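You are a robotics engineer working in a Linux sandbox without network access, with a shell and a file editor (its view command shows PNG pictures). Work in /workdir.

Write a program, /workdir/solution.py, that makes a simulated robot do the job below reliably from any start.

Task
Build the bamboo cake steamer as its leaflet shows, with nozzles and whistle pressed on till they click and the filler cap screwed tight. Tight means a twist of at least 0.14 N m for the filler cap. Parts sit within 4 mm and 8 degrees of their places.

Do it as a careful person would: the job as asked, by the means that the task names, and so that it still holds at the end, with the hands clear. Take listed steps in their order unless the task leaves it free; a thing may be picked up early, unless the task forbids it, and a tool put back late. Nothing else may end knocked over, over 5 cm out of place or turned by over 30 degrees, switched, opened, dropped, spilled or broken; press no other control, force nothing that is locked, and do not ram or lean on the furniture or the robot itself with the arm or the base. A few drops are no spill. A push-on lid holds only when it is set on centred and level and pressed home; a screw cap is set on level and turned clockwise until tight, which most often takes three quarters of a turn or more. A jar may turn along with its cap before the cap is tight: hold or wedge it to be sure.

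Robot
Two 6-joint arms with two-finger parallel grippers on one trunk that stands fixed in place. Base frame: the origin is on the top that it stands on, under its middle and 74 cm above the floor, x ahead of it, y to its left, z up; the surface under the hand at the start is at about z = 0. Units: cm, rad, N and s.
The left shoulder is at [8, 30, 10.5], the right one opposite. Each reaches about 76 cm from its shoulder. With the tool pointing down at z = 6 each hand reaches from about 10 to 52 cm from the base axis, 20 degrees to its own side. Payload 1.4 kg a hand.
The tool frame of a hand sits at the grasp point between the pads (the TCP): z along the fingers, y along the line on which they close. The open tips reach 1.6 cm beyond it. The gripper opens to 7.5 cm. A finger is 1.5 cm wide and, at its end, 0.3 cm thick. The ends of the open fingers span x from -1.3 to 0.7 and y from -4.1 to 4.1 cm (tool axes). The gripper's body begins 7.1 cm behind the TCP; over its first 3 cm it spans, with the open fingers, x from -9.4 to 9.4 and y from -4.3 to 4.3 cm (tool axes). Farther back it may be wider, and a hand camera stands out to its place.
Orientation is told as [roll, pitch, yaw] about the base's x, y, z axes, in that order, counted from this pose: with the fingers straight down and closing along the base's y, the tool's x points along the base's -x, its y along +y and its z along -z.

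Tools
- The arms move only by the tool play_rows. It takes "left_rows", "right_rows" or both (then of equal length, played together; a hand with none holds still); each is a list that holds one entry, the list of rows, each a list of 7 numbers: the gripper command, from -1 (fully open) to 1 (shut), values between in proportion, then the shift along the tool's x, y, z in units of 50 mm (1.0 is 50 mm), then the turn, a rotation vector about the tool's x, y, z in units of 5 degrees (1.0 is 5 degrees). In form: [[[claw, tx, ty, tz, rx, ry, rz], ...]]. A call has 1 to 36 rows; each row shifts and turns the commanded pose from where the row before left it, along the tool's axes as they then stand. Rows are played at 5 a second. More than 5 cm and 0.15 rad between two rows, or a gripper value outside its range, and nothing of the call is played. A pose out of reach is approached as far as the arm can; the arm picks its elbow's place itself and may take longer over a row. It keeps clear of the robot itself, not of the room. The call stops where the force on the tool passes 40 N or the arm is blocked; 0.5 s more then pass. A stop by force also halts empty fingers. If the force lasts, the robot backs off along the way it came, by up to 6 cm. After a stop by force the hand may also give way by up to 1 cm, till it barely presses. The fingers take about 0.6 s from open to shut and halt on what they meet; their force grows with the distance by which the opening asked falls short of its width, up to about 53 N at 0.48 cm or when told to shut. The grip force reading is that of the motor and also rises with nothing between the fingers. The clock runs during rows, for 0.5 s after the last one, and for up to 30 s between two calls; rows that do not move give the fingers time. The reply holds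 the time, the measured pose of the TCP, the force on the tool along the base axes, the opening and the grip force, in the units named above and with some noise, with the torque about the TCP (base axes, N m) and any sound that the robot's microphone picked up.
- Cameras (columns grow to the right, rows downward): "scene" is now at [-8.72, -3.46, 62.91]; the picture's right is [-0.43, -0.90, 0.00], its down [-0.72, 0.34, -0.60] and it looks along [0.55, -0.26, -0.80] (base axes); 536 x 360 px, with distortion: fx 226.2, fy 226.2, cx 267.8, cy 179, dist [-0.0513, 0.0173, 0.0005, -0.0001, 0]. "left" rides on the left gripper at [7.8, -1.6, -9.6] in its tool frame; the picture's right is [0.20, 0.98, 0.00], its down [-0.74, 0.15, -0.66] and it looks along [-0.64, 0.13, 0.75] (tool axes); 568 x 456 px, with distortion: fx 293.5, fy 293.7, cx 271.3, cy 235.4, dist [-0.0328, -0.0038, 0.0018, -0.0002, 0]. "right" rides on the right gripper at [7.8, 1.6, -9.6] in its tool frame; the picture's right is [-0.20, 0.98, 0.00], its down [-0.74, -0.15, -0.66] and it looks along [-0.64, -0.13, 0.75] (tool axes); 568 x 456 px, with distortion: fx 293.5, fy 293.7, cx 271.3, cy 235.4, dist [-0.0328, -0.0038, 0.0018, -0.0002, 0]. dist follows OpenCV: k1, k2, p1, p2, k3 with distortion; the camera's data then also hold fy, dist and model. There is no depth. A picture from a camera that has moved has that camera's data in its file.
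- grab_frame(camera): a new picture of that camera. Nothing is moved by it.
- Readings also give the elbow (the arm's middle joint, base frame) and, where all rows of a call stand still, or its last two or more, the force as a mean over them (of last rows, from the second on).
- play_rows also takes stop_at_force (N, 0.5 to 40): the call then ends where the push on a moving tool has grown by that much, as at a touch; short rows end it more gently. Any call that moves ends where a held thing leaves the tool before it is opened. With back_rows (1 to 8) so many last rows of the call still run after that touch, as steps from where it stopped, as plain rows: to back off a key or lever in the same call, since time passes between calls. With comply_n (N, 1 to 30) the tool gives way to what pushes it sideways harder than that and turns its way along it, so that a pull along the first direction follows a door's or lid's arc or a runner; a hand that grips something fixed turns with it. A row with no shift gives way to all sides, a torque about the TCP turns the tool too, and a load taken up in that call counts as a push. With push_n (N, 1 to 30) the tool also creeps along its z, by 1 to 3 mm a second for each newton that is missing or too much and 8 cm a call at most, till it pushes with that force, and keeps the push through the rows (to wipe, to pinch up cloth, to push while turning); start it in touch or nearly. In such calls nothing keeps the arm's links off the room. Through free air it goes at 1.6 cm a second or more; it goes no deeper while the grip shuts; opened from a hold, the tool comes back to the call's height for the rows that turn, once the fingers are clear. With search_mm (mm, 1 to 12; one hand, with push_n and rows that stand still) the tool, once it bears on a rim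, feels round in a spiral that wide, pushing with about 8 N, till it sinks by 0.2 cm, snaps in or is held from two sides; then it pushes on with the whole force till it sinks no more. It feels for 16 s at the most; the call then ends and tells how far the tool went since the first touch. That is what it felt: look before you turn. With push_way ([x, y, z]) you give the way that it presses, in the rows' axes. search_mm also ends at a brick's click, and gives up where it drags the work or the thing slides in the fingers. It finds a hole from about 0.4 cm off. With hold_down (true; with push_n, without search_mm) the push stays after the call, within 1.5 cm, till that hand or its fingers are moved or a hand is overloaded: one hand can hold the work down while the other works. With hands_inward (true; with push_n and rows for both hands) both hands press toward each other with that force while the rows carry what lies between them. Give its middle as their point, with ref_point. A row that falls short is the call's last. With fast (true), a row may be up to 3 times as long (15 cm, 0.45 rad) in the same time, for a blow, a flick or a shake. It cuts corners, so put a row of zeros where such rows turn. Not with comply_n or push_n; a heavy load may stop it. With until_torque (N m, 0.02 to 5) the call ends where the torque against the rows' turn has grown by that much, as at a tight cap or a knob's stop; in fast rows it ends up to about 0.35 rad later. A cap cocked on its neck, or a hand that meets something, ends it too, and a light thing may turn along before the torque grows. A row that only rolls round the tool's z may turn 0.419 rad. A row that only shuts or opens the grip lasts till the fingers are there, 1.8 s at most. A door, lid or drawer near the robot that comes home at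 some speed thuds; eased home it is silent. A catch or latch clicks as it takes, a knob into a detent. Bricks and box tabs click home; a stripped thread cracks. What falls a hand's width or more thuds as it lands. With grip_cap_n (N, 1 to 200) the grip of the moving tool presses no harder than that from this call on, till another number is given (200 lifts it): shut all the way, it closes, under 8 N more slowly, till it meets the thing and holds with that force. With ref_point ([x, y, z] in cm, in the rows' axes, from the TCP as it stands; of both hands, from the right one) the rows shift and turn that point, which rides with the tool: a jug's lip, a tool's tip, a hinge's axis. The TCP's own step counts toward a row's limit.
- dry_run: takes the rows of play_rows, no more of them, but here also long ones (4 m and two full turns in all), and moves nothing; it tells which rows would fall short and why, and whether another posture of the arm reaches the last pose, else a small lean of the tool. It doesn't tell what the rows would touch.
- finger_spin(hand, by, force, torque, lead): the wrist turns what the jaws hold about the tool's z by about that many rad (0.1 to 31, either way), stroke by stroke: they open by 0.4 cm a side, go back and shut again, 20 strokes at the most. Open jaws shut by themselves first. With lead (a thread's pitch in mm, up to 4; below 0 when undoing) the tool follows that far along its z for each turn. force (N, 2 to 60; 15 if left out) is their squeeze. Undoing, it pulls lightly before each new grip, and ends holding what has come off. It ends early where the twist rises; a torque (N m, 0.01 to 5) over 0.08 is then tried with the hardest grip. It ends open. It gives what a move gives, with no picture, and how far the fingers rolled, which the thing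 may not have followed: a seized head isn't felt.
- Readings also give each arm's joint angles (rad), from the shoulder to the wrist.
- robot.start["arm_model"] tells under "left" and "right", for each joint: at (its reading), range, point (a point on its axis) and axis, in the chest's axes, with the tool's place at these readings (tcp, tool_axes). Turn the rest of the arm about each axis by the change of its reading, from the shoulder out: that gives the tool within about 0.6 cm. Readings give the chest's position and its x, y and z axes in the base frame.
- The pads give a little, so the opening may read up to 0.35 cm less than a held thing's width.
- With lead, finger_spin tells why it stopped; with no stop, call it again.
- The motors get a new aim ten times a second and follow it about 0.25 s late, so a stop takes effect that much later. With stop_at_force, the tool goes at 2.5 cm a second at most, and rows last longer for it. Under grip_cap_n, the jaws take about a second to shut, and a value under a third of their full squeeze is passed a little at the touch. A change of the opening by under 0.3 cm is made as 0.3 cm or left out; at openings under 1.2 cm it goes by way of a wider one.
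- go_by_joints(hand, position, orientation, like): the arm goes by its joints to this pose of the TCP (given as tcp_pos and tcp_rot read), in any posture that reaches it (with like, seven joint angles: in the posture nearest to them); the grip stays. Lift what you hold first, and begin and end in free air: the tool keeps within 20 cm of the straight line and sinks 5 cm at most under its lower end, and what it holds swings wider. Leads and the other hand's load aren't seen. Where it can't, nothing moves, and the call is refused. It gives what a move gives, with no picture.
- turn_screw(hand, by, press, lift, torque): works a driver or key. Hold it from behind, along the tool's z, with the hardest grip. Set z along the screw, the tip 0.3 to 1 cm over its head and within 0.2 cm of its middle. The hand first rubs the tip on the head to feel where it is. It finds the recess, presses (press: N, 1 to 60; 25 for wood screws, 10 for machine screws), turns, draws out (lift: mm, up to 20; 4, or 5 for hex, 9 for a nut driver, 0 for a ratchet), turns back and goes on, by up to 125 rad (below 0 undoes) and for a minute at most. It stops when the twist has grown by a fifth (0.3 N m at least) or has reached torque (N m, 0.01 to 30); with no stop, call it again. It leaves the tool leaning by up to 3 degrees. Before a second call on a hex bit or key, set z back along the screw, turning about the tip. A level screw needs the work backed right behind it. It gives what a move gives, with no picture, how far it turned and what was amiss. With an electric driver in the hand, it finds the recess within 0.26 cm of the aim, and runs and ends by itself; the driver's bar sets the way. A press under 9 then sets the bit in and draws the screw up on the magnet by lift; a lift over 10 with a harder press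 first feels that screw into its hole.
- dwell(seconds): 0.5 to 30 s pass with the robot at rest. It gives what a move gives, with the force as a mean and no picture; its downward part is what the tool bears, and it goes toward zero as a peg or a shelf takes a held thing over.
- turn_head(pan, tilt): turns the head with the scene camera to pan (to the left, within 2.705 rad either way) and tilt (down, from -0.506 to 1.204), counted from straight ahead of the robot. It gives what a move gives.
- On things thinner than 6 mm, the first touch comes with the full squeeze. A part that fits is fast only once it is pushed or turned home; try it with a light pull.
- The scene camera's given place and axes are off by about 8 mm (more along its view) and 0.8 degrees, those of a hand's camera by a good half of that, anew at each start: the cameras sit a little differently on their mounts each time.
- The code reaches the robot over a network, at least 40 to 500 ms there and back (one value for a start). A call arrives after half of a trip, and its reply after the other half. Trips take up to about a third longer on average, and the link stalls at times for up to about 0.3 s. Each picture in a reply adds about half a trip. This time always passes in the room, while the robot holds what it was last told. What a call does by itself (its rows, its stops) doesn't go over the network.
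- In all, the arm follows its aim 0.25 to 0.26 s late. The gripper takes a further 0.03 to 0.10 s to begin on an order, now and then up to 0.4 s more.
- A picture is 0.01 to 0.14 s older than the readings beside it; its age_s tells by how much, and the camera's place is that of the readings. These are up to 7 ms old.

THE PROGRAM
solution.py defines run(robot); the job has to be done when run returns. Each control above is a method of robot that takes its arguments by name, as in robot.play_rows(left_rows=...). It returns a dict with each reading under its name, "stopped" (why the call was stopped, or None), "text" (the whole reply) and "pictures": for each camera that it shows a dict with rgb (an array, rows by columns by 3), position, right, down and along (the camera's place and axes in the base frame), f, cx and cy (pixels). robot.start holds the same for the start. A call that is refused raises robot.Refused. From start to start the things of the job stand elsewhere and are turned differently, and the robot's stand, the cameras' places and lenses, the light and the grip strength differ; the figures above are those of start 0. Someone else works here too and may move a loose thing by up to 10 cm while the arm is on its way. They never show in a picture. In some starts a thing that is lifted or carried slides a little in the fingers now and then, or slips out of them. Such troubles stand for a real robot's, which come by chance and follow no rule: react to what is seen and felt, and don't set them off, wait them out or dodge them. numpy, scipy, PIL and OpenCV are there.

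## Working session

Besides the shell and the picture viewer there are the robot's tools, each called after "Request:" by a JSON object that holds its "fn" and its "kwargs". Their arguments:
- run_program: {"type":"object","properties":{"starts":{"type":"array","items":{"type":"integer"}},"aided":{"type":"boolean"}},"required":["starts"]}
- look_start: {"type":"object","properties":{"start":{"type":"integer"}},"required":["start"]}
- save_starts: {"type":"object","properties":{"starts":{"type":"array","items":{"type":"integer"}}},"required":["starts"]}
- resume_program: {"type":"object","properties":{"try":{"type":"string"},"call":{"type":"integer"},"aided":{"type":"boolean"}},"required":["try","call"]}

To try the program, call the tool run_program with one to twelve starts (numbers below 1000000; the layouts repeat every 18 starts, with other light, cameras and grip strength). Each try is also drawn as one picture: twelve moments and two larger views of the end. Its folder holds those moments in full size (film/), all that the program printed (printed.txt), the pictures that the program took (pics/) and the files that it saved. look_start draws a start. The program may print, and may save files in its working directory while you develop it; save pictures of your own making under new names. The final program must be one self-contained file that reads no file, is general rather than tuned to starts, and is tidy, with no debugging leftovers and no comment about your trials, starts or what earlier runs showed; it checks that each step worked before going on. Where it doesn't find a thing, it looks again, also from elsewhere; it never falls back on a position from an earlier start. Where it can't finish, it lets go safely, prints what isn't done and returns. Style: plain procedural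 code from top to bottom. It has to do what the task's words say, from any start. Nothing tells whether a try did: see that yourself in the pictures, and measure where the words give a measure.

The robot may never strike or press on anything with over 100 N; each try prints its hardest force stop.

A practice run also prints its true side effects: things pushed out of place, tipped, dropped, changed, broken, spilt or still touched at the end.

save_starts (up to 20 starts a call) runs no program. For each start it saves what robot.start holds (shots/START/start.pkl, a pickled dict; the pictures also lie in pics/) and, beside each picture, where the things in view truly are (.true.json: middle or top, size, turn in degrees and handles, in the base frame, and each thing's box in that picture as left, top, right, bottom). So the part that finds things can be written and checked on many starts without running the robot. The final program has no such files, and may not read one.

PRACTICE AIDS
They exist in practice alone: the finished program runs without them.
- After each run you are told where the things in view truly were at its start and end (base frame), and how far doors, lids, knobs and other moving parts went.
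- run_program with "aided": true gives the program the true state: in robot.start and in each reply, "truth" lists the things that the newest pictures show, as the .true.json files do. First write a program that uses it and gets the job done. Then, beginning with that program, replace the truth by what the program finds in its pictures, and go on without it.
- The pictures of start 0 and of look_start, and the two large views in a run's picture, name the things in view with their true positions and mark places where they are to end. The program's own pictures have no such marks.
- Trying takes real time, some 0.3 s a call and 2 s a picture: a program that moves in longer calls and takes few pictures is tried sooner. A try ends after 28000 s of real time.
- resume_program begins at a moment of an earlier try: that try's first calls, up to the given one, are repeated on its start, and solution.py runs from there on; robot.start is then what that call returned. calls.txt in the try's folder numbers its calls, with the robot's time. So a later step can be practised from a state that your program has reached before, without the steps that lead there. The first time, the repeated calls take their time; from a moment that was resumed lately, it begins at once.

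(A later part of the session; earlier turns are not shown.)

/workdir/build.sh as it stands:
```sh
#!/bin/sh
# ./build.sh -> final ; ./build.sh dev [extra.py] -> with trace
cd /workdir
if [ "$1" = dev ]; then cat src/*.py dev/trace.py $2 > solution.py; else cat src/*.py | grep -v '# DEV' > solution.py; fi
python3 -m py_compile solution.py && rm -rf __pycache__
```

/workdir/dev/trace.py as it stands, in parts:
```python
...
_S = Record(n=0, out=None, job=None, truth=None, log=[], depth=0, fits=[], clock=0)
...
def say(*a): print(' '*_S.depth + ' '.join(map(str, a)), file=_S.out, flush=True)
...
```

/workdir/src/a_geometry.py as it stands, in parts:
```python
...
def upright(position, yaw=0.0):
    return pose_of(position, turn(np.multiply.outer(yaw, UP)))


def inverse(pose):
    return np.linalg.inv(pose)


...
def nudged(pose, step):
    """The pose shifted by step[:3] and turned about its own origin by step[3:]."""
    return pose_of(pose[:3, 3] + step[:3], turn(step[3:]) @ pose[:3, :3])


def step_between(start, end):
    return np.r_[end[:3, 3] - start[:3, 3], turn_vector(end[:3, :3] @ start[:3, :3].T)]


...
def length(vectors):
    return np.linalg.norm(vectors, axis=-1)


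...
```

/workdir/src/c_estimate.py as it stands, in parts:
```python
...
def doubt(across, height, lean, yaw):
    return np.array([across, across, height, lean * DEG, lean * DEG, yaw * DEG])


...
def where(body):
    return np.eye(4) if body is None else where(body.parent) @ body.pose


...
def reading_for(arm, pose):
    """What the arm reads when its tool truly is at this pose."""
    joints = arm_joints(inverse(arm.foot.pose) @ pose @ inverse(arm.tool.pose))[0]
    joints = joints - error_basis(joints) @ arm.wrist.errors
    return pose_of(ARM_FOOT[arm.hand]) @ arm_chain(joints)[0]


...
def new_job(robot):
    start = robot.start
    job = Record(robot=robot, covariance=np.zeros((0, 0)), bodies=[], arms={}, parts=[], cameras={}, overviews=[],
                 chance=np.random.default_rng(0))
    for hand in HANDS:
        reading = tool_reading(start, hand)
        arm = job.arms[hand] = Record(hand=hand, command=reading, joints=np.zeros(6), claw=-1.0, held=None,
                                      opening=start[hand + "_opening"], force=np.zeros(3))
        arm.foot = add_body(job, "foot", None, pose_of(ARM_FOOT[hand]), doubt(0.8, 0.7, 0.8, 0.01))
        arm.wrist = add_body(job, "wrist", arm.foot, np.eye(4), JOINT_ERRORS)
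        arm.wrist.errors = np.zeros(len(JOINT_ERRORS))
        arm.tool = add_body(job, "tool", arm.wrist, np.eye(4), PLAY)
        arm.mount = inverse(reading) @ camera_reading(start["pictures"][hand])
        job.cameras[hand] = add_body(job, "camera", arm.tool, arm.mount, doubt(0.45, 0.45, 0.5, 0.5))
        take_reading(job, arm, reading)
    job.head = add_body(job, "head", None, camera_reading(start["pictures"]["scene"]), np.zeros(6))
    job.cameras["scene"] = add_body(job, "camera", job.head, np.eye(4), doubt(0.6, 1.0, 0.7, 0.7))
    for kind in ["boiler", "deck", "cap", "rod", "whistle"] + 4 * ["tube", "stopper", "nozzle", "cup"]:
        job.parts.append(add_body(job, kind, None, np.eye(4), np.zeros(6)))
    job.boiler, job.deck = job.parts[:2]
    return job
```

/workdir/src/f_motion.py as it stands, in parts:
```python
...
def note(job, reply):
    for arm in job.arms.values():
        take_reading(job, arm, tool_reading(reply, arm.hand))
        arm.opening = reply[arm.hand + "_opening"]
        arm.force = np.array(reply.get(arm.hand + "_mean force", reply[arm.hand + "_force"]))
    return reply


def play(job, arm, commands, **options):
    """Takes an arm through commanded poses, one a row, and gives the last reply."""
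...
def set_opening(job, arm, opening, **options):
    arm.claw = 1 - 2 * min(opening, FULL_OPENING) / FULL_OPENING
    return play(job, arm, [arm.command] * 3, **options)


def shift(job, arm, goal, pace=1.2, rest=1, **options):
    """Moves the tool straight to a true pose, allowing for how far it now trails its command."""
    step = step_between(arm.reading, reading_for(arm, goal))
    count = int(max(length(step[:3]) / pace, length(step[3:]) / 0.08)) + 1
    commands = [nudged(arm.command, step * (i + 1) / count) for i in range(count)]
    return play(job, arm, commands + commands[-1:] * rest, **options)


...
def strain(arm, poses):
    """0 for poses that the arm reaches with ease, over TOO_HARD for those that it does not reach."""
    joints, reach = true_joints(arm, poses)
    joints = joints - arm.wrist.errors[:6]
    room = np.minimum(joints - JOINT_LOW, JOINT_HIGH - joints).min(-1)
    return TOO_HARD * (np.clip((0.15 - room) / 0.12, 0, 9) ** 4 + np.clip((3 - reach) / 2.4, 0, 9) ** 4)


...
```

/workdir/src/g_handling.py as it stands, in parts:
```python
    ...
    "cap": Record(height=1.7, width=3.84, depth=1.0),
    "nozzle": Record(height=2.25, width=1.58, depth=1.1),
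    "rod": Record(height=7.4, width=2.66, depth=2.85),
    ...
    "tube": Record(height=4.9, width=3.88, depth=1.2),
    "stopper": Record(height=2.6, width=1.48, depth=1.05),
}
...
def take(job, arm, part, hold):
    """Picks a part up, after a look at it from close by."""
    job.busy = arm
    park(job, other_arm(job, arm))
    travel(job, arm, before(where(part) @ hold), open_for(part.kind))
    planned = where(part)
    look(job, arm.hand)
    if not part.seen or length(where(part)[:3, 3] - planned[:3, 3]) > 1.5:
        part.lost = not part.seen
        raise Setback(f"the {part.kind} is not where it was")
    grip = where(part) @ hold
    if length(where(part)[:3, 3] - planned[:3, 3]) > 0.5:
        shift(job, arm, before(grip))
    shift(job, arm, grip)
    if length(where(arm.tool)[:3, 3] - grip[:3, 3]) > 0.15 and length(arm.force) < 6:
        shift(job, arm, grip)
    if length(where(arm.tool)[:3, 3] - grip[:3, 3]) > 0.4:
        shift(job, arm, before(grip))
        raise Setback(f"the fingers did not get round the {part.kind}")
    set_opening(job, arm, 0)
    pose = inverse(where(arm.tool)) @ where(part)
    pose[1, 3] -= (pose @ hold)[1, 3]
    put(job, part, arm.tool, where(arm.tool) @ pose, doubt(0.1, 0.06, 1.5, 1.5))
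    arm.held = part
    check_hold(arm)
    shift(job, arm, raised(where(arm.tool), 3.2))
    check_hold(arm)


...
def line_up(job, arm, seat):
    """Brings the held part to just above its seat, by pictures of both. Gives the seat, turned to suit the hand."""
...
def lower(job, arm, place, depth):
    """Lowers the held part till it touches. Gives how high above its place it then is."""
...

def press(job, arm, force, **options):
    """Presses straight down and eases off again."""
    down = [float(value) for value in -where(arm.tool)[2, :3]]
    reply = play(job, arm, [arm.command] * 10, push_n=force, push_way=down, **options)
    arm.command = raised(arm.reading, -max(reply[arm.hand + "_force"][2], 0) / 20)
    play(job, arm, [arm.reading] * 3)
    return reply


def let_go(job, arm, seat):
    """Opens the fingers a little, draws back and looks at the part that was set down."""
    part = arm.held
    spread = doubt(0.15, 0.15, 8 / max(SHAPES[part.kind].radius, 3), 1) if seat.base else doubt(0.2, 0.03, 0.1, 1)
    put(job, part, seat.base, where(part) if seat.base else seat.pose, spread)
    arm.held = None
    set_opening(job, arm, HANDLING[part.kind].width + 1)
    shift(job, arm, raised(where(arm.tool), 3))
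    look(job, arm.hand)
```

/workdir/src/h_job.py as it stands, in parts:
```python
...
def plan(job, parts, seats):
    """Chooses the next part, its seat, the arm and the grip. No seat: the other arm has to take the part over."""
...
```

```bash
cd /workdir && sed -n '/==== FIT deck/,/==== FIT nozzle 4/p' runs/008_start3/out.txt | grep -v truth | cut -c1-220; python3 -c "
import pickle
L=pickle.load(open('runs/008_start3/log.pkl','rb'))
for n in (43,60,93): print(n, L[n-1][2]['text'][:900])
"
```

```text
==== FIT deck 2 call 28 cpu 10
 plan 11.9 (31.10 12.19 7.18 y-87 l0.0)
 TAKE left dec1 (23.94 44.33 0.41 y-93 l0.0) grip (24.83 44.28 4.35 y-3 l160.0)
  #29 t57 play r n8  [39.16, -30.35, 25.54] F [-0.2, 0.0, -0.9] M [-0.03, -0.01, 0.0] o 7.5 g 0.1  
       trail [-0.18  0.05 -0.22] [ 0.02  0.39 -0.21] tool (38.71 -30.44 26.48 y-0 l145.4) 
  #30 t61 play l n17  [22.9, 45.46, 8.49] F [1.2, 0.3, -1.0] M [0.01, 0.06, 0.0] o 5.28 g 0.1  
       trail [-0.13 -0.08  0.12] [0.06 0.31 0.22] tool (22.69 44.31 8.27 y-3 l160.4) 
  #31 LOOK left dec1:77/16 tub5:78/1 tub9:80/0 lost: []
  #32 t63 play l n5  [25.23, 44.96, 4.41] F [-0.2, 0.5, 0.3] M [-0.02, 0.01, 0.01] o 5.28 g 0.1  
       trail [-0.11  0.01 -0.04] [0.04 0.13 0.01] tool (25.01 44.35 4.22 y-4 l159.9) 
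  #33 t64 play l n2  [25.34, 44.89, 4.48] F [0.4, -0.4, -0.6] M [0.01, 0.01, -0.01] o 5.28 g 0.1  
       trail [ 0.01  0.02 -0.1 ] [ 0.06 -0.   -0.41] tool (25.11 44.28 4.30 y-4 l159.9) 
  #34 t65 play l n3  [25.28, 44.89, 4.49] F [-0.3, -0.3, 0.7] M [0.01, 0.01, -0.01] o 2.68 g 55.8  
       trail [-0.05  0.02 -0.09] [-0.21 -0.11  0.23] tool (25.05 44.28 4.31 y-4 l159.8) 
  #35 t66 play l n4  [25.23, 44.58, 7.59] F [-0.6, -0.4, -3.4] M [0.0, -0.06, 0.03] o 2.68 g 55.4  
       trail [-0.13 -0.24 -0.18] [-0.38  0.55  0.04] tool (24.95 43.99 7.42 y-4 l160.5) held (23.97 44.04 3.54 y-94 l0.7)
 LINE UP
  #36 t73 play l n27  [32.6, 11.95, 13.52] F [0.3, -0.8, -4.4] M [-0.03, -0.03, 0.01] o 2.68 g 56.0  
       trail [-0.2   0.05 -0.23] [ 0.41  1.11 -0.  ] tool (31.99 12.23 13.46 y3 l160.9) held (30.98 12.22 9.58 y-88 l1.2)
  #37 LOOK left dec1:69/0 tub5:86/2 lost: []
  #38 t74 play l n2  [32.68, 11.92, 12.56] F [0.3, 0.1, -4.1] M [0.02, -0.02, -0.05] o 2.68 g 55.8  
       trail [-0.22  0.07 -0.27] [ 0.53  0.86 -0.1 ] tool (32.16 12.20 12.40 y2 l160.0) held (31.22 12.21 8.52 y-88 l0.3)
  #39 LOOK left dec1:68/0 tub5:83/0 lost: []
 place (31.27 12.16 7.17 y-88 l0.0)
 LOWER
  #40 t76 play l n2  [32.69, 11.84, 12.5] F [0.3, 0.2, -3.1] M [0.0, -0.04, 0.02] o 2.68 g 56.1  
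       trail [-0.25  0.03 -0.18] [ 0.64  0.62 -0.21] tool (32.18 12.12 12.32 y2 l160.0) held (31.25 12.13 8.44 y-88 l0.3)
  #41 t76 play l n2  [32.75, 11.93, 12.29] F [-0.3, 0.7, -4.0] M [-0.01, -0.04, -0.01] o 2.68 g 56.3  
       trail [-0.22  0.06 -0.21] [ 0.53  0.7  -0.03] tool (32.24 12.21 12.11 y3 l160.3) held (31.28 12.19 8.24 y-88 l0.2)
  #42 t78 play l n7 {'stop_at_force': 4} [32.76, 11.91, 11.37] F [-1.6, 2.0, -0.5] M [-0.17, -0.02, -0.01] o 2.68 g 56.2 stopped in row 6 (left hand): TOUCH 
       trail [0. 0. 0.] [0. 0. 0.] tool (32.26 12.19 11.19 y3 l160.4) held (31.30 12.18 7.32 y-88 l0.3)
 lowered 0.15
 PRESS
  #43 t81 play l n10 {'push_n': 12} [32.77, 11.97, 11.31] F [-2.5, 0.2, 7.7] M [0.04, 0.01, 0.01] o 2.68 g 55.8  
       trail [ 0.01  0.06 -0.06] [-0.11 -0.42 -0.  ] tool (32.27 12.25 11.13 y3 l160.0) held (31.34 12.23 7.25 y-88 l0.3)
  #44 t82 play l n3  [32.86, 11.93, 11.4] F [-1.3, 0.8, -3.0] M [-0.08, -0.06, -0.04] o 2.68 g 55.7  
       trail [ 0.09 -0.04  0.09] [0.05 0.06 0.08] tool (32.36 12.21 11.22 y3 l160.1) held (31.42 12.19 7.34 y-87 l0.2)
 LET GO
  #45 t83 play l n3  [32.87, 11.86, 11.46] F [-0.5, 0.0, 0.8] M [0.02, 0.04, 0.02] o 3.68 g 0.0  
       trail [ 0.1  -0.11  0.15] [-0.29 -0.26 -0.01] tool (32.37 12.15 11.27 y3 l159.7) 
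  #46 t85 play l n4  [32.96, 11.79, 14.47] F [-0.2, -0.3, 0.2] M [0.0, 0.0, -0.04] o 3.68 g 0.1  
       trail [ 0.16 -0.21  0.16] [-0.4  -0.54 -0.05] tool (32.41 12.07 14.28 y3 l159.5) 
  #47 LOOK left dec1:76/0 tub17:66/2 cap2:73/0 tub5:86/1 lost: []
 rel (0.07 -0.10 7.34 y-180 l0.1)
==== FIT whistle 1 call 47 cpu 11
 plan 1.1 (36.01 2.38 8.33 y-88 l0.1)
 TAKE right whi4 (48.12 -18.25 0.40 y0 l0.0) grip (47.83 -18.36 5.34 y20 l160.0)
  #48 t90 play l n23  [12.96, 63.88, 27.41] F [0.0, 0.6, 1.2] M [-0.02, 0.01, 0.03] o 7.48 g 0.0  
       trail [ 0.12  0.06 -0.33] [-0.42 -0.36  0.08] tool (12.42 63.28 26.41 y80 l145.4) 
  #49 t93 play r n10  [45.83, -19.26, 8.39] F [0.9, -0.2, -0.7] M [-0.02, 0.02, 0.0] o 4.7 g 0.1  
       trail [-0.27  0.06 -0.03] [ 0.11  0.34 -0.36] tool (45.67 -18.99 9.11 y20 l160.3) 
  #50 LOOK right sto14:81/2 sto18:76/0 cap2:67/1 rod3:67/3 whi4:76/0 lost: []
  #51 t95 play r n5  [47.81, -18.54, 4.93] F [0.8, 0.2, 0.5] M [0.0, -0.01, -0.01] o 4.7 g 0.1  
       trail [-0.41  0.   -0.06] [-0.05  0.18 -0.19] tool (47.69 -18.36 5.36 y20 l159.8) 
  #52 t96 play r n3  [47.84, -18.53, 4.87] F [0.3, 1.0, 1.0] M [-0.03, 0.01, 0.03] o 1.92 g 55.7  
       trail [-0.38  0.01 -0.12] [ 0.02  0.32 -0.09] tool (47.72 -18.35 5.29 y20 l160.0) 
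  #53 t98 play r n4  [48.02, -18.49, 7.82] F [-0.6, 0.1, -0.9] M [0.01, 0.0, 0.01] o 1.92 g 56.3  
       trail [-0.26  0.04 -0.37] [-0.01  0.45 -0.09] tool (47.85 -18.32 8.25 y20 l160.1) held (48.23 -18.18 3.35 y-0 l0.1)
 LINE UP
  #54 t101 play r n14  [36.34, 1.49, 15.49] F [-1.0, 0.0, -0.3] M [-0.01, 0.0, 0.0] o 1.92 g 55.9  
       trail [-0.13 -0.03 -0.11] [ 0.09  0.26 -0.27] tool (35.58 2.10 15.82 y42 l160.0) held (35.88 2.39 10.92 y22 l0.2)
  #55 LOOK right dec1:72/2 sto18:74/2 whi4:60/1 cap2:72/0 lost: []
  #56 t103 play r n2  [36.28, 1.32, 14.18] F [1.8, 2.0, 0.1] M [0.0, 0.04, 0.01] o 1.92 g 55.9  
       trail [-0.17  0.01 -0.26] [-0.3   0.52 -0.59] tool (35.59 2.07 14.51 y42 l160.2) held (35.93 2.35 9.65 y22 l0.3)
  #57 LOOK right dec1:70/2 sto18:76/0 whi4:61/0 cap2:72/0 lost: []
 place (35.96 2.37 8.32 y22 l0.1)
 LOWER
  #58 t104 play r n2  [36.3, 1.35, 14.24] F [-0.8, 0.0, -1.0] M [0.01, 0.02, -0.02] o 1.92 g 56.0  
       trail [-0.15  0.01 -0.21] [-0.24  0.52 -0.56] tool (35.63 2.09 14.53 y43 l159.9) held (35.98 2.38 9.69 y23 l0.2)
  #59 t106 play r n8 {'stop_at_force': 4} [36.3, 1.35, 13.06] F [-0.4, -0.2, -1.1] M [-0.02, 0.04, -0.01] o 1.92 g 56.2 stopped in row 7 (right hand): TOUCH 
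       trail [0. 0. 0.] [0. 0. 0.] tool (35.63 2.08 13.36 y43 l160.0) held (35.98 2.37 8.51 y23 l0.1)
 lowered 0.20
 PRESS
  #60 t109 play r n10 {'push_n': 28} [36.2, 1.28, 12.01] F [-4.1, -3.3, 25.1] M [-0.03, -0.05, -0.01] o 1.92 g 55.7  {'heard': 'snap'}
       trail [-0.1  -0.07 -1.05] [ 1.19 -1.32  0.09] tool (35.52 1.99 12.37 y43 l158.2) held (35.98 2.39 7.54 y23 l1.9)
  #61 t110 play r n3  [36.24, 1.34, 12.63] F [-2.7, -3.3, 12.9] M [0.09, -0.05, 0.03] o 1.92 g 56.4  
       trail [0.04 0.06 0.62] [-0.34  0.25 -0.04] tool (35.56 2.05 12.98 y43 l158.6) held (35.99 2.42 8.14 y23 l1.5)
 LET GO
  #62 t111 play r n3  [36.22, 1.26, 11.93] F [-0.4, 0.5, 1.2] M [0.0, 0.02, 0.0] o 3.02 g 0.0  
       trail [ 0.02 -0.02 -0.08] [-1.14  1.07  0.04] tool (35.54 1.97 12.25 y43 l159.8) 
  #63 t112 play r n4  [36.48, 1.49, 14.86] F [-1.4, -1.9, 0.1] M [0.03, 0.0, 0.01] o 3.02 g 0.0  
       trail [ 0.26  0.22 -0.17] [-1.08  1.   -0.01] tool (35.77 2.21 15.17 y43 l159.7) 
  #64 LOOK right dec1:73/0 sto18:73/0 whi4:75/2 cap2:70/0 tub17:77/0 lost: []
 rel (10.00 4.22 0.96 y110 l0.4)
==== FIT cap 1 call 64 cpu 13
 plan 6.6 (34.96 20.88 8.32 y-88 l0.1)
 TAKE left cap2 (47.94 -10.11 0.40 y-0 l0.0) grip (47.49 -9.85 2.84 y-30 l145.0)
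  #65 t116 play r n14  [39.32, -30.14, 26.03] F [-0.7, 1.4, -0.6] M [0.01, 0.0, -0.01] o 7.5 g 0.1  
       trail [ 0.09 -0.05 -0.04] [-0.12 -0.07  0.09] tool (38.85 -30.31 27.04 y0 l145.0) 
  #66 t124 play l n34  [46.19, -9.37, 8.11] F [0.1, -0.4, 0.8] M [-0.01, 0.03, -0.03] o 6.4 g 0.1  
       trail [0.23 0.08 0.54] [-0.41 -0.52  0.05] tool (45.98 -8.76 7.17 y-30 l144.4) 
  #67 LOOK left sto18:71/3 sto14:75/0 cap2:71/0 rod3:57/1 lost: []
  #68 t126 play l n5  [47.29, -10.75, 3.63] F [-0.7, 0.5, 0.3] M [0.02, 0.01, 0.0] o 6.4 g 0.1  
       trail [ 0.12 -0.06  0.5 ] [-0.48 -0.5  -0.04] tool (47.41 -9.94 2.79 y-30 l145.1) 
  #69 t127 play l n3  [47.41, -10.78, 3.54] F [-1.0, 0.5, 0.0] M [0.0, 0.0, 0.0] o 3.68 g 55.9  
       trail [ 0.24 -0.09  0.41] [-0.56 -0.46  0.01] tool (47.53 -9.97 2.70 y-30 l145.1) 
  #70 t129 play l n4  [47.44, -10.68, 6.61] F [1.2, -1.7, -0.1] M [-0.01, -0.01, 0.0] o 3.68 g 55.8  
       trail [ 0.25 -0.04  0.29] [-0.45 -0.41 -0.04] tool (47.52 -9.92 5.77 y-30 l145.2) held (47.87 -10.12 3.48 y-0 l0.2)
 LINE UP
  #71 t133 play l n19  [35.2, 20.94, 13.88] F [0.3, -0.8, 0.2] M [0.0, 0.0, 0.01] o 3.68 g 55.9  
       trail [0.15 0.12 0.16] [-0.21 -0.17 -0.03] tool (34.71 21.12 13.57 y-18 l144.8) held (35.11 20.99 11.28 y12 l0.3)
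  #72 LOOK left dec1:77/0 cap2:64/0 tub17:73/1 lost: []
  #73 t135 play l n3  [35.13, 20.81, 12.52] F [-0.4, -0.5, -0.3] M [0.01, 0.04, 0.0] o 3.68 g 55.2  
       trail [0.19 0.07 0.16] [-0.33 -0.24 -0.18] tool (34.65 20.99 12.15 y-18 l144.9) held (35.04 20.88 9.88 y12 l0.2)
  #74 LOOK left dec1:68/2 cap2:56/0 tub17:77/1 lost: []
 place (34.98 20.89 8.31 y12 l0.0)
 LOWER
  #75 t136 play l n2  [35.05, 20.74, 12.22] F [0.6, 0.0, -0.8] M [-0.01, 0.02, -0.02] o 3.68 g 55.8  
       trail [0.17 0.05 0.06] [-0.22 -0.06  0.06] tool (34.59 20.97 11.86 y-17 l145.4) held (34.95 20.89 9.60 y13 l0.3)
  #76 t137 play l n8 {'stop_at_force': 4} [35.05, 20.7, 12.07] F [-0.5, -0.5, -0.2] M [0.03, 0.0, 0.05] o 3.68 g 55.6 stopped in row 3 (left hand): TOUCH 
       trail [0. 0. 0.] [0. 0. 0.] tool (34.59 20.93 11.71 y-17 l145.2) held (34.96 20.85 9.44 y13 l0.2)
 lowered 1.13
 LET GO
  #77 t138 play l n3  [35.11, 20.78, 12.04] F [-0.3, -0.9, 0.2] M [0.01, 0.01, -0.04] o 4.88 g 0.1  
       trail [ 0.06  0.08 -0.03] [-0.   -0.    0.11] tool (34.65 21.01 11.68 y-17 l145.2) 
  #78 t140 play l n4  [35.23, 20.71, 14.94] F [-0.4, -0.1, -1.1] M [0.02, -0.02, 0.01] o 4.88 g 0.1  
       trail [ 0.15 -0.01 -0.12] [-0.06 -0.25  0.06] tool (34.73 20.92 14.58 y-17 l145.0) 
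  #79 LOOK left dec1:74/1 cap2:68/6 tub17:77/1 lost: []
 rel (-8.57 3.84 1.82 y100 l0.5)
==== FIT nozzle 4 call 79 cpu 14
43 clock: 80.8
left_tcp_pos: [32.77, 11.97, 11.31]
left_tcp_rot: [-0.045, -0.366, 0.113]
left_force: [-2.5, 0.2, 7.7]
left_mean force: [-1.62, -0.17, 8.18]
left_moment: [0.04, 0.01, 0.01]
left_opening: 2.68
left_grip_force: 55.8
left_joint angles: [0.613, 0.037, 0.0, 1.831, 0.965, 1.777, 0.686]
left_elbow: [8.4, 28.32, 36.91]
right_tcp_pos: [39.16, -30.35, 25.58]
right_tcp_rot: [0.035, -0.538, -0.087]
right_force: [0.2, -0.7, 0.2]
right_mean force: [0.33, 0.0, 0.14]
right_moment: [-0.01, 0.01, -0.02]
right_opening: 7.5
right_grip_force: 0.0
right_joint angles: [-0.017, 0.007, 0.0, 1.328, 1.269, 1.573, 0.059]
right_elbow: [8.21, -29.99, 36.9]
left joints allow a turn about the tool's z of: [2.967, -1.396]
chest position: [-0.01, -0.01, 10.5]
chest axes: [[1.0, 0.0, 0.0001], [0.0, 1.0, 0.0], [-0.0001, 0.0, 1.0]]
head pan, tilt: [0.284, 1.004]
60 clock: 108.6
left_tcp_pos: [12.95, 63.87, 27.4]
left_tcp_rot: [-0.009, -0.651, 1.456]
left_force: [0.4, -0.8, -0.1]
left_mean force: [0.12, 0.27, 0.07]
left_moment: [-0.03, 0.01, -0.01]
left_opening: 7.48
left_grip_force: 0.1
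left_joint angles: [-1.354, -0.019, 0.0, 1.321, 1.19, 1.623, 0.08]
left_elbow: [6.28, 31.51, 36.89]
right_tcp_pos: [36.2, 1.28, 12.01]
right_tcp_rot: [0.016, -0.33, 0.675]
right_force: [-4.1, -3.3, 25.1]
right_mean force: [-3.11, -2.66, 20.84]
right_moment: [-0.03, -0.05, -0.01]
right_opening: 1.92
right_grip_force: 55.7
right_joint angles: [0.801, 0.503, 0.0, 1.21, 1.1, 1.595, 0.119]
right_elbow: [16.19, -19.41, 33.61]
right joints allow a turn about the tool's z of: [1.92, -2.269]
chest position: [-0.01, -0.01, 10.5]
chest axes: [[1.0, 0.0, 0.0003], [0.0, 1.0, 0.0], [-0.0003, 0.0, 1.0]]
head pan, tilt: [0.284, 1.004]
heard: snap
93 clock: 161.2
left_tcp_pos: [27.94, 15.11, 12.63]
left_tcp_rot: [-0.031, -0.265, -0.602]
left_force: [-1.7, 1.6, 26.8]
left_mean force: [-1.52, 1.47, 22.84]
left_moment: [0.17, 0.15, 0.05]
left_opening: 1.44
left_grip_force: 55.5
left_joint angles: [0.576, -0.103, 0.0, 1.906, 1.075, 1.532, -0.024]
left_elbow: [5.4, 30.4, 36.81]
right_tcp_pos: [39.43, -30.16, 26.1]
right_tcp_rot: [0.04, -0.548, -0.084]
right_force: [0.0, -0.4, -0.8]
right_mean force: [-0.47, 0.24, -0.5]
right_moment: [-0.01, 0.0, -0.02]
right_opening: 7.5
right_grip_force: 0.1
right_joint angles: [-0.014, 0.016, 0.0, 1.3, 1.276, 1.567, 0.059]
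right_elbow: [8.39, -30.0, 36.9]
left joints allow a turn about the tool's z of: [2.094, -2.094]
chest position: [-0.01, -0.01, 10.5]
chest axes: [[1.0, 0.0, 0.0002], [0.0, 1.0, 0.0001], [-0.0002, -0.0001, 1.0]]
head pan, tilt: [0.284, 1.004]
```

```bash
cd /workdir && python3 -c "
import pickle
for run in ('008_start7','007_start7'):
  L=pickle.load(open('runs/%s/log.pkl'%run,'rb'))
  print(run)
  for n in range(1,min(42,len(L))):
    name,k,r=L[n-1]
    T=r['truth']; T=T if isinstance(T,list) else T['things']
    if name!='grab_frame': print(n,r.get('clock'),r.get('left_tcp_pos'),r.get('right_tcp_pos'),[(t['centre'],t['yaw']) for t in T if t['name']=='steamer boiler'])
"; grep -n "LOOK scene" runs/008_start7/out.txt | cut -c1-900
```

```text
008_start7
1 2.6 [39.97, 29.76, 26.92] [8.63, -64.24, 13.13] [([29.8, -24.2, 4.0], -9.0)]
2 6.5 [39.98, 29.76, 26.93] [12.86, -63.27, 26.99] [([29.8, -24.2, 4.0], -9.0)]
3 10.7 [11.92, 63.5, 26.92] [12.87, -63.26, 26.98] [([29.8, -24.2, 4.0], -9.0)]
4 14.8 [11.91, 63.5, 26.93] [40.02, -29.96, 26.9] [([29.8, -24.2, 4.0], -9.0)]
6 21.4 [11.91, 63.51, 26.94] [25.49, -2.22, 26.81] [([29.8, -24.2, 4.0], -9.0)]
8 28.8 [11.91, 63.51, 26.94] [8.83, -63.69, 27.07] [([29.8, -24.2, 4.0], -9.0)]
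9 34.4 [21.27, 10.58, 14.28] [8.82, -63.68, 27.07] [([29.8, -24.2, 4.0], -9.0)]
11 37.5 [19.34, 8.12, 14.3] [8.82, -63.68, 27.07] [([29.8, -24.2, 4.0], -9.0)]
13 41.0 [19.19, -4.73, 21.04] [8.82, -63.68, 27.07] [([29.8, -24.2, 4.0], -9.0)]
15 43.9 [27.3, -2.36, 21.04] [8.82, -63.68, 27.07] [([29.8, -24.2, 4.0], -9.0)]
17 46.2 [27.28, -2.37, 21.05] [8.82, -63.68, 27.07] [([29.8, -24.2, 4.0], -9.0)]
19 53.4 [12.14, 63.83, 26.49] [8.82, -63.68, 27.08] [([29.8, -24.2, 4.0], -9.0)]
20 58.0 [12.13, 63.84, 26.52] [27.04, -25.24, 20.9] [([29.8, -24.2, 4.0], -9.0)]
22 60.8 [12.13, 63.84, 26.53] [24.17, -28.09, 20.83] [([29.8, -24.2, 4.0], -9.0)]
24 64.4 [12.13, 63.83, 26.54] [33.35, -49.02, 14.53] [([29.8, -24.2, 4.0], -9.0)]
26 69.3 [12.14, 63.84, 26.55] [33.12, -49.54, 14.52] [([29.8, -24.2, 4.0], -9.0)]
28 71.9 [12.14, 63.84, 26.55] [33.15, -49.5, 14.44] [([29.8, -24.2, 4.0], -9.0)]
30 78.8 [12.14, 63.83, 26.56] [28.54, 4.22, 8.19] [([30.7, -31.2, 4.0], -10.0)]
32 81.0 [12.14, 63.83, 26.56] [27.8, 5.62, 4.42] [([30.7, -31.2, 4.0], -10.0)]
33 82.5 [12.14, 63.83, 26.56] [27.83, 5.63, 4.45] [([30.7, -31.2, 4.0], -10.0)]
34 84.0 [12.14, 63.83, 26.56] [27.68, 5.42, 7.2] [([30.7, -31.2, 4.0], -10.0)]
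35 92.1 [12.14, 63.83, 26.57] [29.27, -25.1, 13.08] [([30.7, -31.2, 4.0], -10.0)]
37 93.6 [12.14, 63.83, 26.57] [29.38, -25.17, 12.17] [([30.7, -31.2, 4.0], -10.0)]
39 95.2 [12.14, 63.83, 26.57] [29.44, -25.06, 12.06] [([30.7, -31.2, 4.0], -10.0)]
40 96.6 [12.14, 63.83, 26.57] [29.39, -25.0, 11.87] [([30.7, -31.2, 4.0], -10.0)]
41 99.2 [12.13, 63.83, 26.57] [29.37, -25.01, 11.82] [([30.7, -31.2, 4.0], -10.0)]
007_start7
1 2.7 [40.01, 29.79, 26.87] [8.63, -64.24, 13.13] [([29.8, -24.2, 4.0], -9.0)]
2 6.6 [40.02, 29.79, 26.89] [12.84, -63.37, 27.03] [([29.8, -24.2, 4.0], -9.0)]
3 10.7 [11.92, 63.55, 26.94] [12.84, -63.37, 27.04] [([29.8, -24.2, 4.0], -9.0)]
4 14.8 [11.93, 63.54, 26.94] [40.03, -30.02, 27.0] [([29.8, -24.2, 4.0], -9.0)]
6 22.7 [11.93, 63.54, 26.93] [25.54, -2.22, 26.76] [([29.8, -24.2, 4.0], -9.0)]
8 30.4 [11.93, 63.54, 26.93] [9.0, -63.74, 27.02] [([29.8, -24.2, 4.0], -9.0)]
9 36.8 [24.86, 12.22, 15.39] [9.0, -63.74, 27.03] [([29.8, -24.2, 4.0], -9.0)]
11 39.2 [25.09, 12.91, 12.25] [9.0, -63.74, 27.04] [([29.8, -24.2, 4.0], -9.0)]
13 41.8 [26.74, 12.96, 12.32] [8.99, -63.74, 27.04] [([29.8, -24.2, 4.0], -9.0)]
15 44.1 [26.74, 12.95, 12.33] [8.99, -63.74, 27.05] [([29.8, -24.2, 4.0], -9.0)]
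17 51.4 [11.48, 63.47, 27.1] [8.99, -63.74, 27.05] [([29.8, -24.2, 4.0], -9.0)]
18 54.2 [11.48, 63.47, 27.1] [21.26, -47.97, 15.07] [([29.8, -24.2, 4.0], -9.0)]
20 57.3 [11.48, 63.47, 27.11] [21.44, -47.68, 11.78] [([29.8, -24.2, 4.0], -9.0)]
22 59.7 [11.48, 63.47, 27.11] [21.52, -47.76, 11.87] [([29.8, -24.2, 4.0], -9.0)]
24 62.0 [11.48, 63.47, 27.12] [21.42, -47.79, 11.88] [([29.8, -24.2, 4.0], -9.0)]
26 70.2 [11.48, 63.47, 27.13] [26.04, -31.45, 10.35] [([29.8, -24.2, 4.0], -9.0)]
28 72.6 [11.48, 63.47, 27.13] [28.34, -31.17, 6.76] [([29.8, -24.2, 4.0], -9.0)]
29 74.1 [11.48, 63.47, 27.13] [28.31, -31.27, 6.75] [([29.8, -24.1, 4.0], -9.0)]
30 75.6 [11.48, 63.47, 27.13] [27.08, -31.99, 9.32] [([28.4, -25.2, 5.5], -10.0)]
31 78.3 [11.48, 63.47, 27.13] [31.1, -27.48, 8.9] [([31.4, -20.7, 5.2], -1.0)]
33 80.1 [11.48, 63.47, 27.13] [31.28, -26.88, 7.48] [([31.5, -19.9, 4.3], 0.0)]
35 81.8 [11.48, 63.47, 27.13] [31.32, -26.57, 7.12] [([31.5, -19.4, 4.1], 0.0)]
37 83.6 [11.48, 63.47, 27.13] [31.21, -26.64, 7.04] [([31.4, -19.5, 4.1], 0.0)]
38 84.7 [11.48, 63.47, 27.13] [31.26, -26.69, 6.98] [([31.5, -19.5, 4.1], 0.0)]
39 85.8 [11.48, 63.47, 27.13] [31.29, -26.65, 6.93] [([31.5, -19.5, 4.0], 0.0)]
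40 86.9 [11.49, 63.47, 27.13] [31.15, -26.73, 6.81] [([31.5, -19.5, 4.0], 0.0)]
41 88.8 [11.49, 63.47, 27.14] [31.15, -26.75, 6.79] [([31.5, -19.5, 4.0], 0.0)]
9:#5 LOOK scene +dec1:64(26.17 3.92 0.40 y-83 l0.0) +boi0:88(29.27 -25.32 -0.00 y170 l0.0) +tub5:89(39.20 -5.30 0.40 y0 l0.0) +tub9:86(39.76 16.52 0.40 y-0 l0.0) +tub13:84(40.73 9.43 0.40 y-0 l0.0) +tub17:84(41.64 2.31 0.40 y-0 l0.0) +sto6:67(40.03 -50.64 0.40 y-0 l0.0) ?sto10:0 +cap2:78(47.93 -51.44 0.40 y0 l0.0) ?noz7:0 ?rod3:21 +cup8:65(16.46 -70.38 -0.00 y-0 l0.0) +cup12:65(8.68 -48.84 0.00 y-0 l0.0) ?cup16:26 ?whi4:29 lost: ['rod3', 'whi4', 'noz7', 'sto10', 'noz11', 'sto14', 'noz15', 'cup16', 'sto18', 'noz19', 'cup20']
13:#7 LOOK scene dec1:68/0 boi0:89/1 cup12:69/0 cup8:65/0 tub13:84/0 tub9:86/0 ?sto10:0 ?noz7:0 ?rod3:23 ?cup16:21 ?whi4:26 lost: ['rod3', 'whi4', 'noz7', 'sto10', 'noz11', 'sto14', 'noz15', 'cup16', 'sto18', 'noz19', 'cup20']
109:  #49 LOOK scene dec1:62/3 boi0:61/2 cup16:65/0 tub5:89/1 tub17:83/0 tub13:84/0 tub9:85/0 sto6:59/0 sto18:58/0 sto14:63/0 cap2:78/0 rod3:54/2 +whi4:41(47.81 -59.07 0.40 y-0 l0.0) lost: []
```

```bash
cd /workdir
python3 - <<'EOF'
import re
p='/workdir/src/f_motion.py'; s=open(p).read()
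s=s.replace('''        arm.force = np.array(reply.get(arm.hand + "_mean force", reply[arm.hand + "_force"]))
    return reply
''','''        arm.force = np.array(reply.get(arm.hand + "_mean force", reply[arm.hand + "_force"]))
    job.clicked |= "snap" in str(reply.get("heard"))
    return reply
''')
s=s.replace('''def shift(job, arm, goal, pace=1.2, rest=1, **options):
    """Moves the tool straight to a true pose, allowing for how far it now trails its command."""
    step = step_between(arm.reading, reading_for(arm, goal))
    count = int(max(length(step[:3]) / pace, length(step[3:]) / 0.08)) + 1
    commands = [nudged(arm.command, step * (i + 1) / count) for i in range(count)]
    return play(job, arm, commands + commands[-1:] * rest, **options)
''','''def glide(job, arm, poses, **options):
    """Takes the tool through true poses, one a row, allowing for how far it now trails its command."""
    steps = [step_between(arm.reading, reading_for(arm, pose)) for pose in poses]
    return play(job, arm, [nudged(arm.command, step) for step in steps], **options)


def shift(job, arm, goal, pace=1.2, rest=1, **options):
    """Moves the tool straight to a true pose."""
    start = where(arm.tool)
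    step = step_between(start, goal)
    count = int(max(length(step[:3]) / pace, length(step[3:]) / 0.08)) + 1
    return glide(job, arm, [nudged(start, step * min(i / count, 1)) for i in range(1, count + rest + 1)], **options)
''')
open(p,'w').write(s)
p='/workdir/src/c_estimate.py'; s=open(p).read()
s=s.replace("chance=np.random.default_rng(0))","clicked=False, chance=np.random.default_rng(0))")
open(p,'w').write(s)
p='/workdir/src/g_handling.py'; s=open(p).read()
s=s.replace('doubt(0.1, 0.06, 1.5, 1.5))','doubt(0.1, 0.35, 1.5, 1.5))')
s=s.replace('"nozzle": Record(height=2.25','"nozzle": Record(height=2.55').replace('"stopper": Record(height=2.6,','"stopper": Record(height=2.7,')
a=s.index('def press('); b=s.index('def let_go(')
s=s[:a]+'''def downward(arm):
    return [float(value) for value in -where(arm.tool)[2, :3]]


def press(job, arm, force, **options):
    """Presses straight down and eases off again."""
    play(job, arm, [arm.command] * 10, push_n=force, push_way=downward(arm), **options)
    play(job, arm, [arm.command] * 7, push_n=1, push_way=downward(arm))


'''+s[b:]
open(p,'w').write(s)
EOF
cat > dev/x2.py <<'EOF'
RESUME='/workdir/runs/008_start3/ck_64.pkl'
def _cap():
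    T=_S.truth if isinstance(_S.truth,list) else _S.truth['things']
    return [t for t in T if 'cap' in t['name'] or 'whistle' in t['name']]
def resumed(job):
    job.clicked=False
    seats=[s for s in job.seats if s.kind=='cap']
    arm, part, hold, seat = plan(job, [job.parts[2]], seats)
    take(job, arm, part, hold)
    place = line_up(job, arm, seat)
    job.robot.turn_head(pan=2.6,tilt=-0.3); job.robot.grab_frame(camera='scene'); job.robot.grab_frame(camera='right')
    say([t['name'] for t in (_S.truth if isinstance(_S.truth,list) else _S.truth['things'])])
    lower(job, arm, place, 1.0); say(_cap())
    press(job, arm, 5); say(_cap())
    total=0
    def about(a):
        c=upright(place[:3,3]); return c@upright((0,0,0),a)@inverse(c)@where(arm.tool)
    tight=0
    for stroke in range(5):
        while strain(arm,about(-0.3))<3 and tight<14:
            d=0.03 if tight else 0.1
            r=glide(job,arm,[about(-d*i) for i in ((1,1,1) if tight else (1,2,3,3,3))],push_n=4,push_way=downward(arm),**({} if tight else dict(until_torque=0.2))); total+=d*(1 if tight else 3)
            say('TURNED %.2f'%total,_cap()[:1]); tight+=bool(tight or r['stopped'])
        if tight>=14: break
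        set_opening(job,arm,5)
        n=1
        while strain(arm,about(0.14*n+0.14))<3 and n<22: n+=1
        glide(job,arm,[about(0.14*i) for i in range(1,n+1)])
        set_opening(job,arm,0)
    let_go(job,arm,seat); say(_cap())
EOF
./build.sh dev dev/x2.py; sed -n 60,68p runs/008_start3/calls.txt
```

```text
60 108.6 s play_rows
61 109.7 s play_rows
62 111.1 s play_rows
63 112.5 s play_rows
64 112.5 s grab_frame
65 116.5 s play_rows
66 124.0 s play_rows
67 124.0 s grab_frame
68 125.9 s play_rows
```

Request:
{"fn": "resume_program", "kwargs": {"try": "008_start3", "call": 64, "aided": true}}

```text
start 3: the program ran to its end; ended at 238 s after 76 calls; force stops 0; side effects: none; picture: runs/009_start3/film.png
truly, at the start (base frame, cm): steamer boiler middle [31.7, 12.3, 4.0], turned 92.0 degrees; steam deck middle [24.5, 44.4, 2.6], turned -94.0 degrees; sieve cup middle [32.3, -9.2, 2.0], turned -90.0 degrees; bamboo tube middle [40.3, 54.1, 3.5], turned -94.0 degrees; tube stopper middle [40.3, -9.2, 2.0], turned -90.0 degrees; sieve cup middle [32.3, -16.4, 2.0], turned -90.0 degrees; bamboo tube middle [39.7, 46.9, 3.5], turned -94.0 degrees; tube stopper middle [40.3, -16.4, 2.0], turned -90.0 degrees; sieve cup middle [32.3, -23.6, 2.0], turned -90.0 degrees; bamboo tube middle [39.2, 39.7, 3.5], turned -94.0 degrees; tube stopper middle [40.3, -23.6, 2.0], turned -90.0 degrees; sieve cup middle [32.3, -30.8, 2.0], turned -90.0 degrees; bamboo tube middle [45.1, 10.2, 3.1], turned -165.0 degrees; tube stopper middle [40.3, -30.8, 2.0], turned -90.0 degrees; push rod middle [48.1, -28.0, 4.5], turned -90.0 degrees; steam nozzle middle [18.9, -6.1, 1.6], turned 72.0 degrees
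truly, at the end (base frame, cm): steamer boiler middle [31.8, 12.3, 4.0], turned 92.0 degrees; steam deck middle [31.8, 12.3, 9.4], turned -89.0 degrees; sieve cup middle [32.3, -16.4, 2.0], turned -90.0 degrees; sieve cup middle [32.3, -23.6, 2.0], turned -90.0 degrees; tube stopper middle [40.3, -23.6, 2.0], turned -90.0 degrees; bamboo tube middle [45.1, 10.2, 3.1], turned -165.0 degrees; tube stopper middle [40.3, -30.8, 2.0], turned -90.0 degrees; push rod middle [48.1, -28.0, 4.5], turned -90.0 degrees; filler cap middle [35.6, 20.9, 9.7], turned -78.0 degrees; steam whistle middle [36.2, 2.4, 10.9], turned 112.0 degrees; blue parts tray middle [30.5, 43.9, 0.6], turned -94.0 degrees; cream parts tray middle [36.8, -20.0, 1.4], turned -90.0 degrees; steamer leaflet middle [65.0, 16.0, 13.3], turned -89.0 degrees
```

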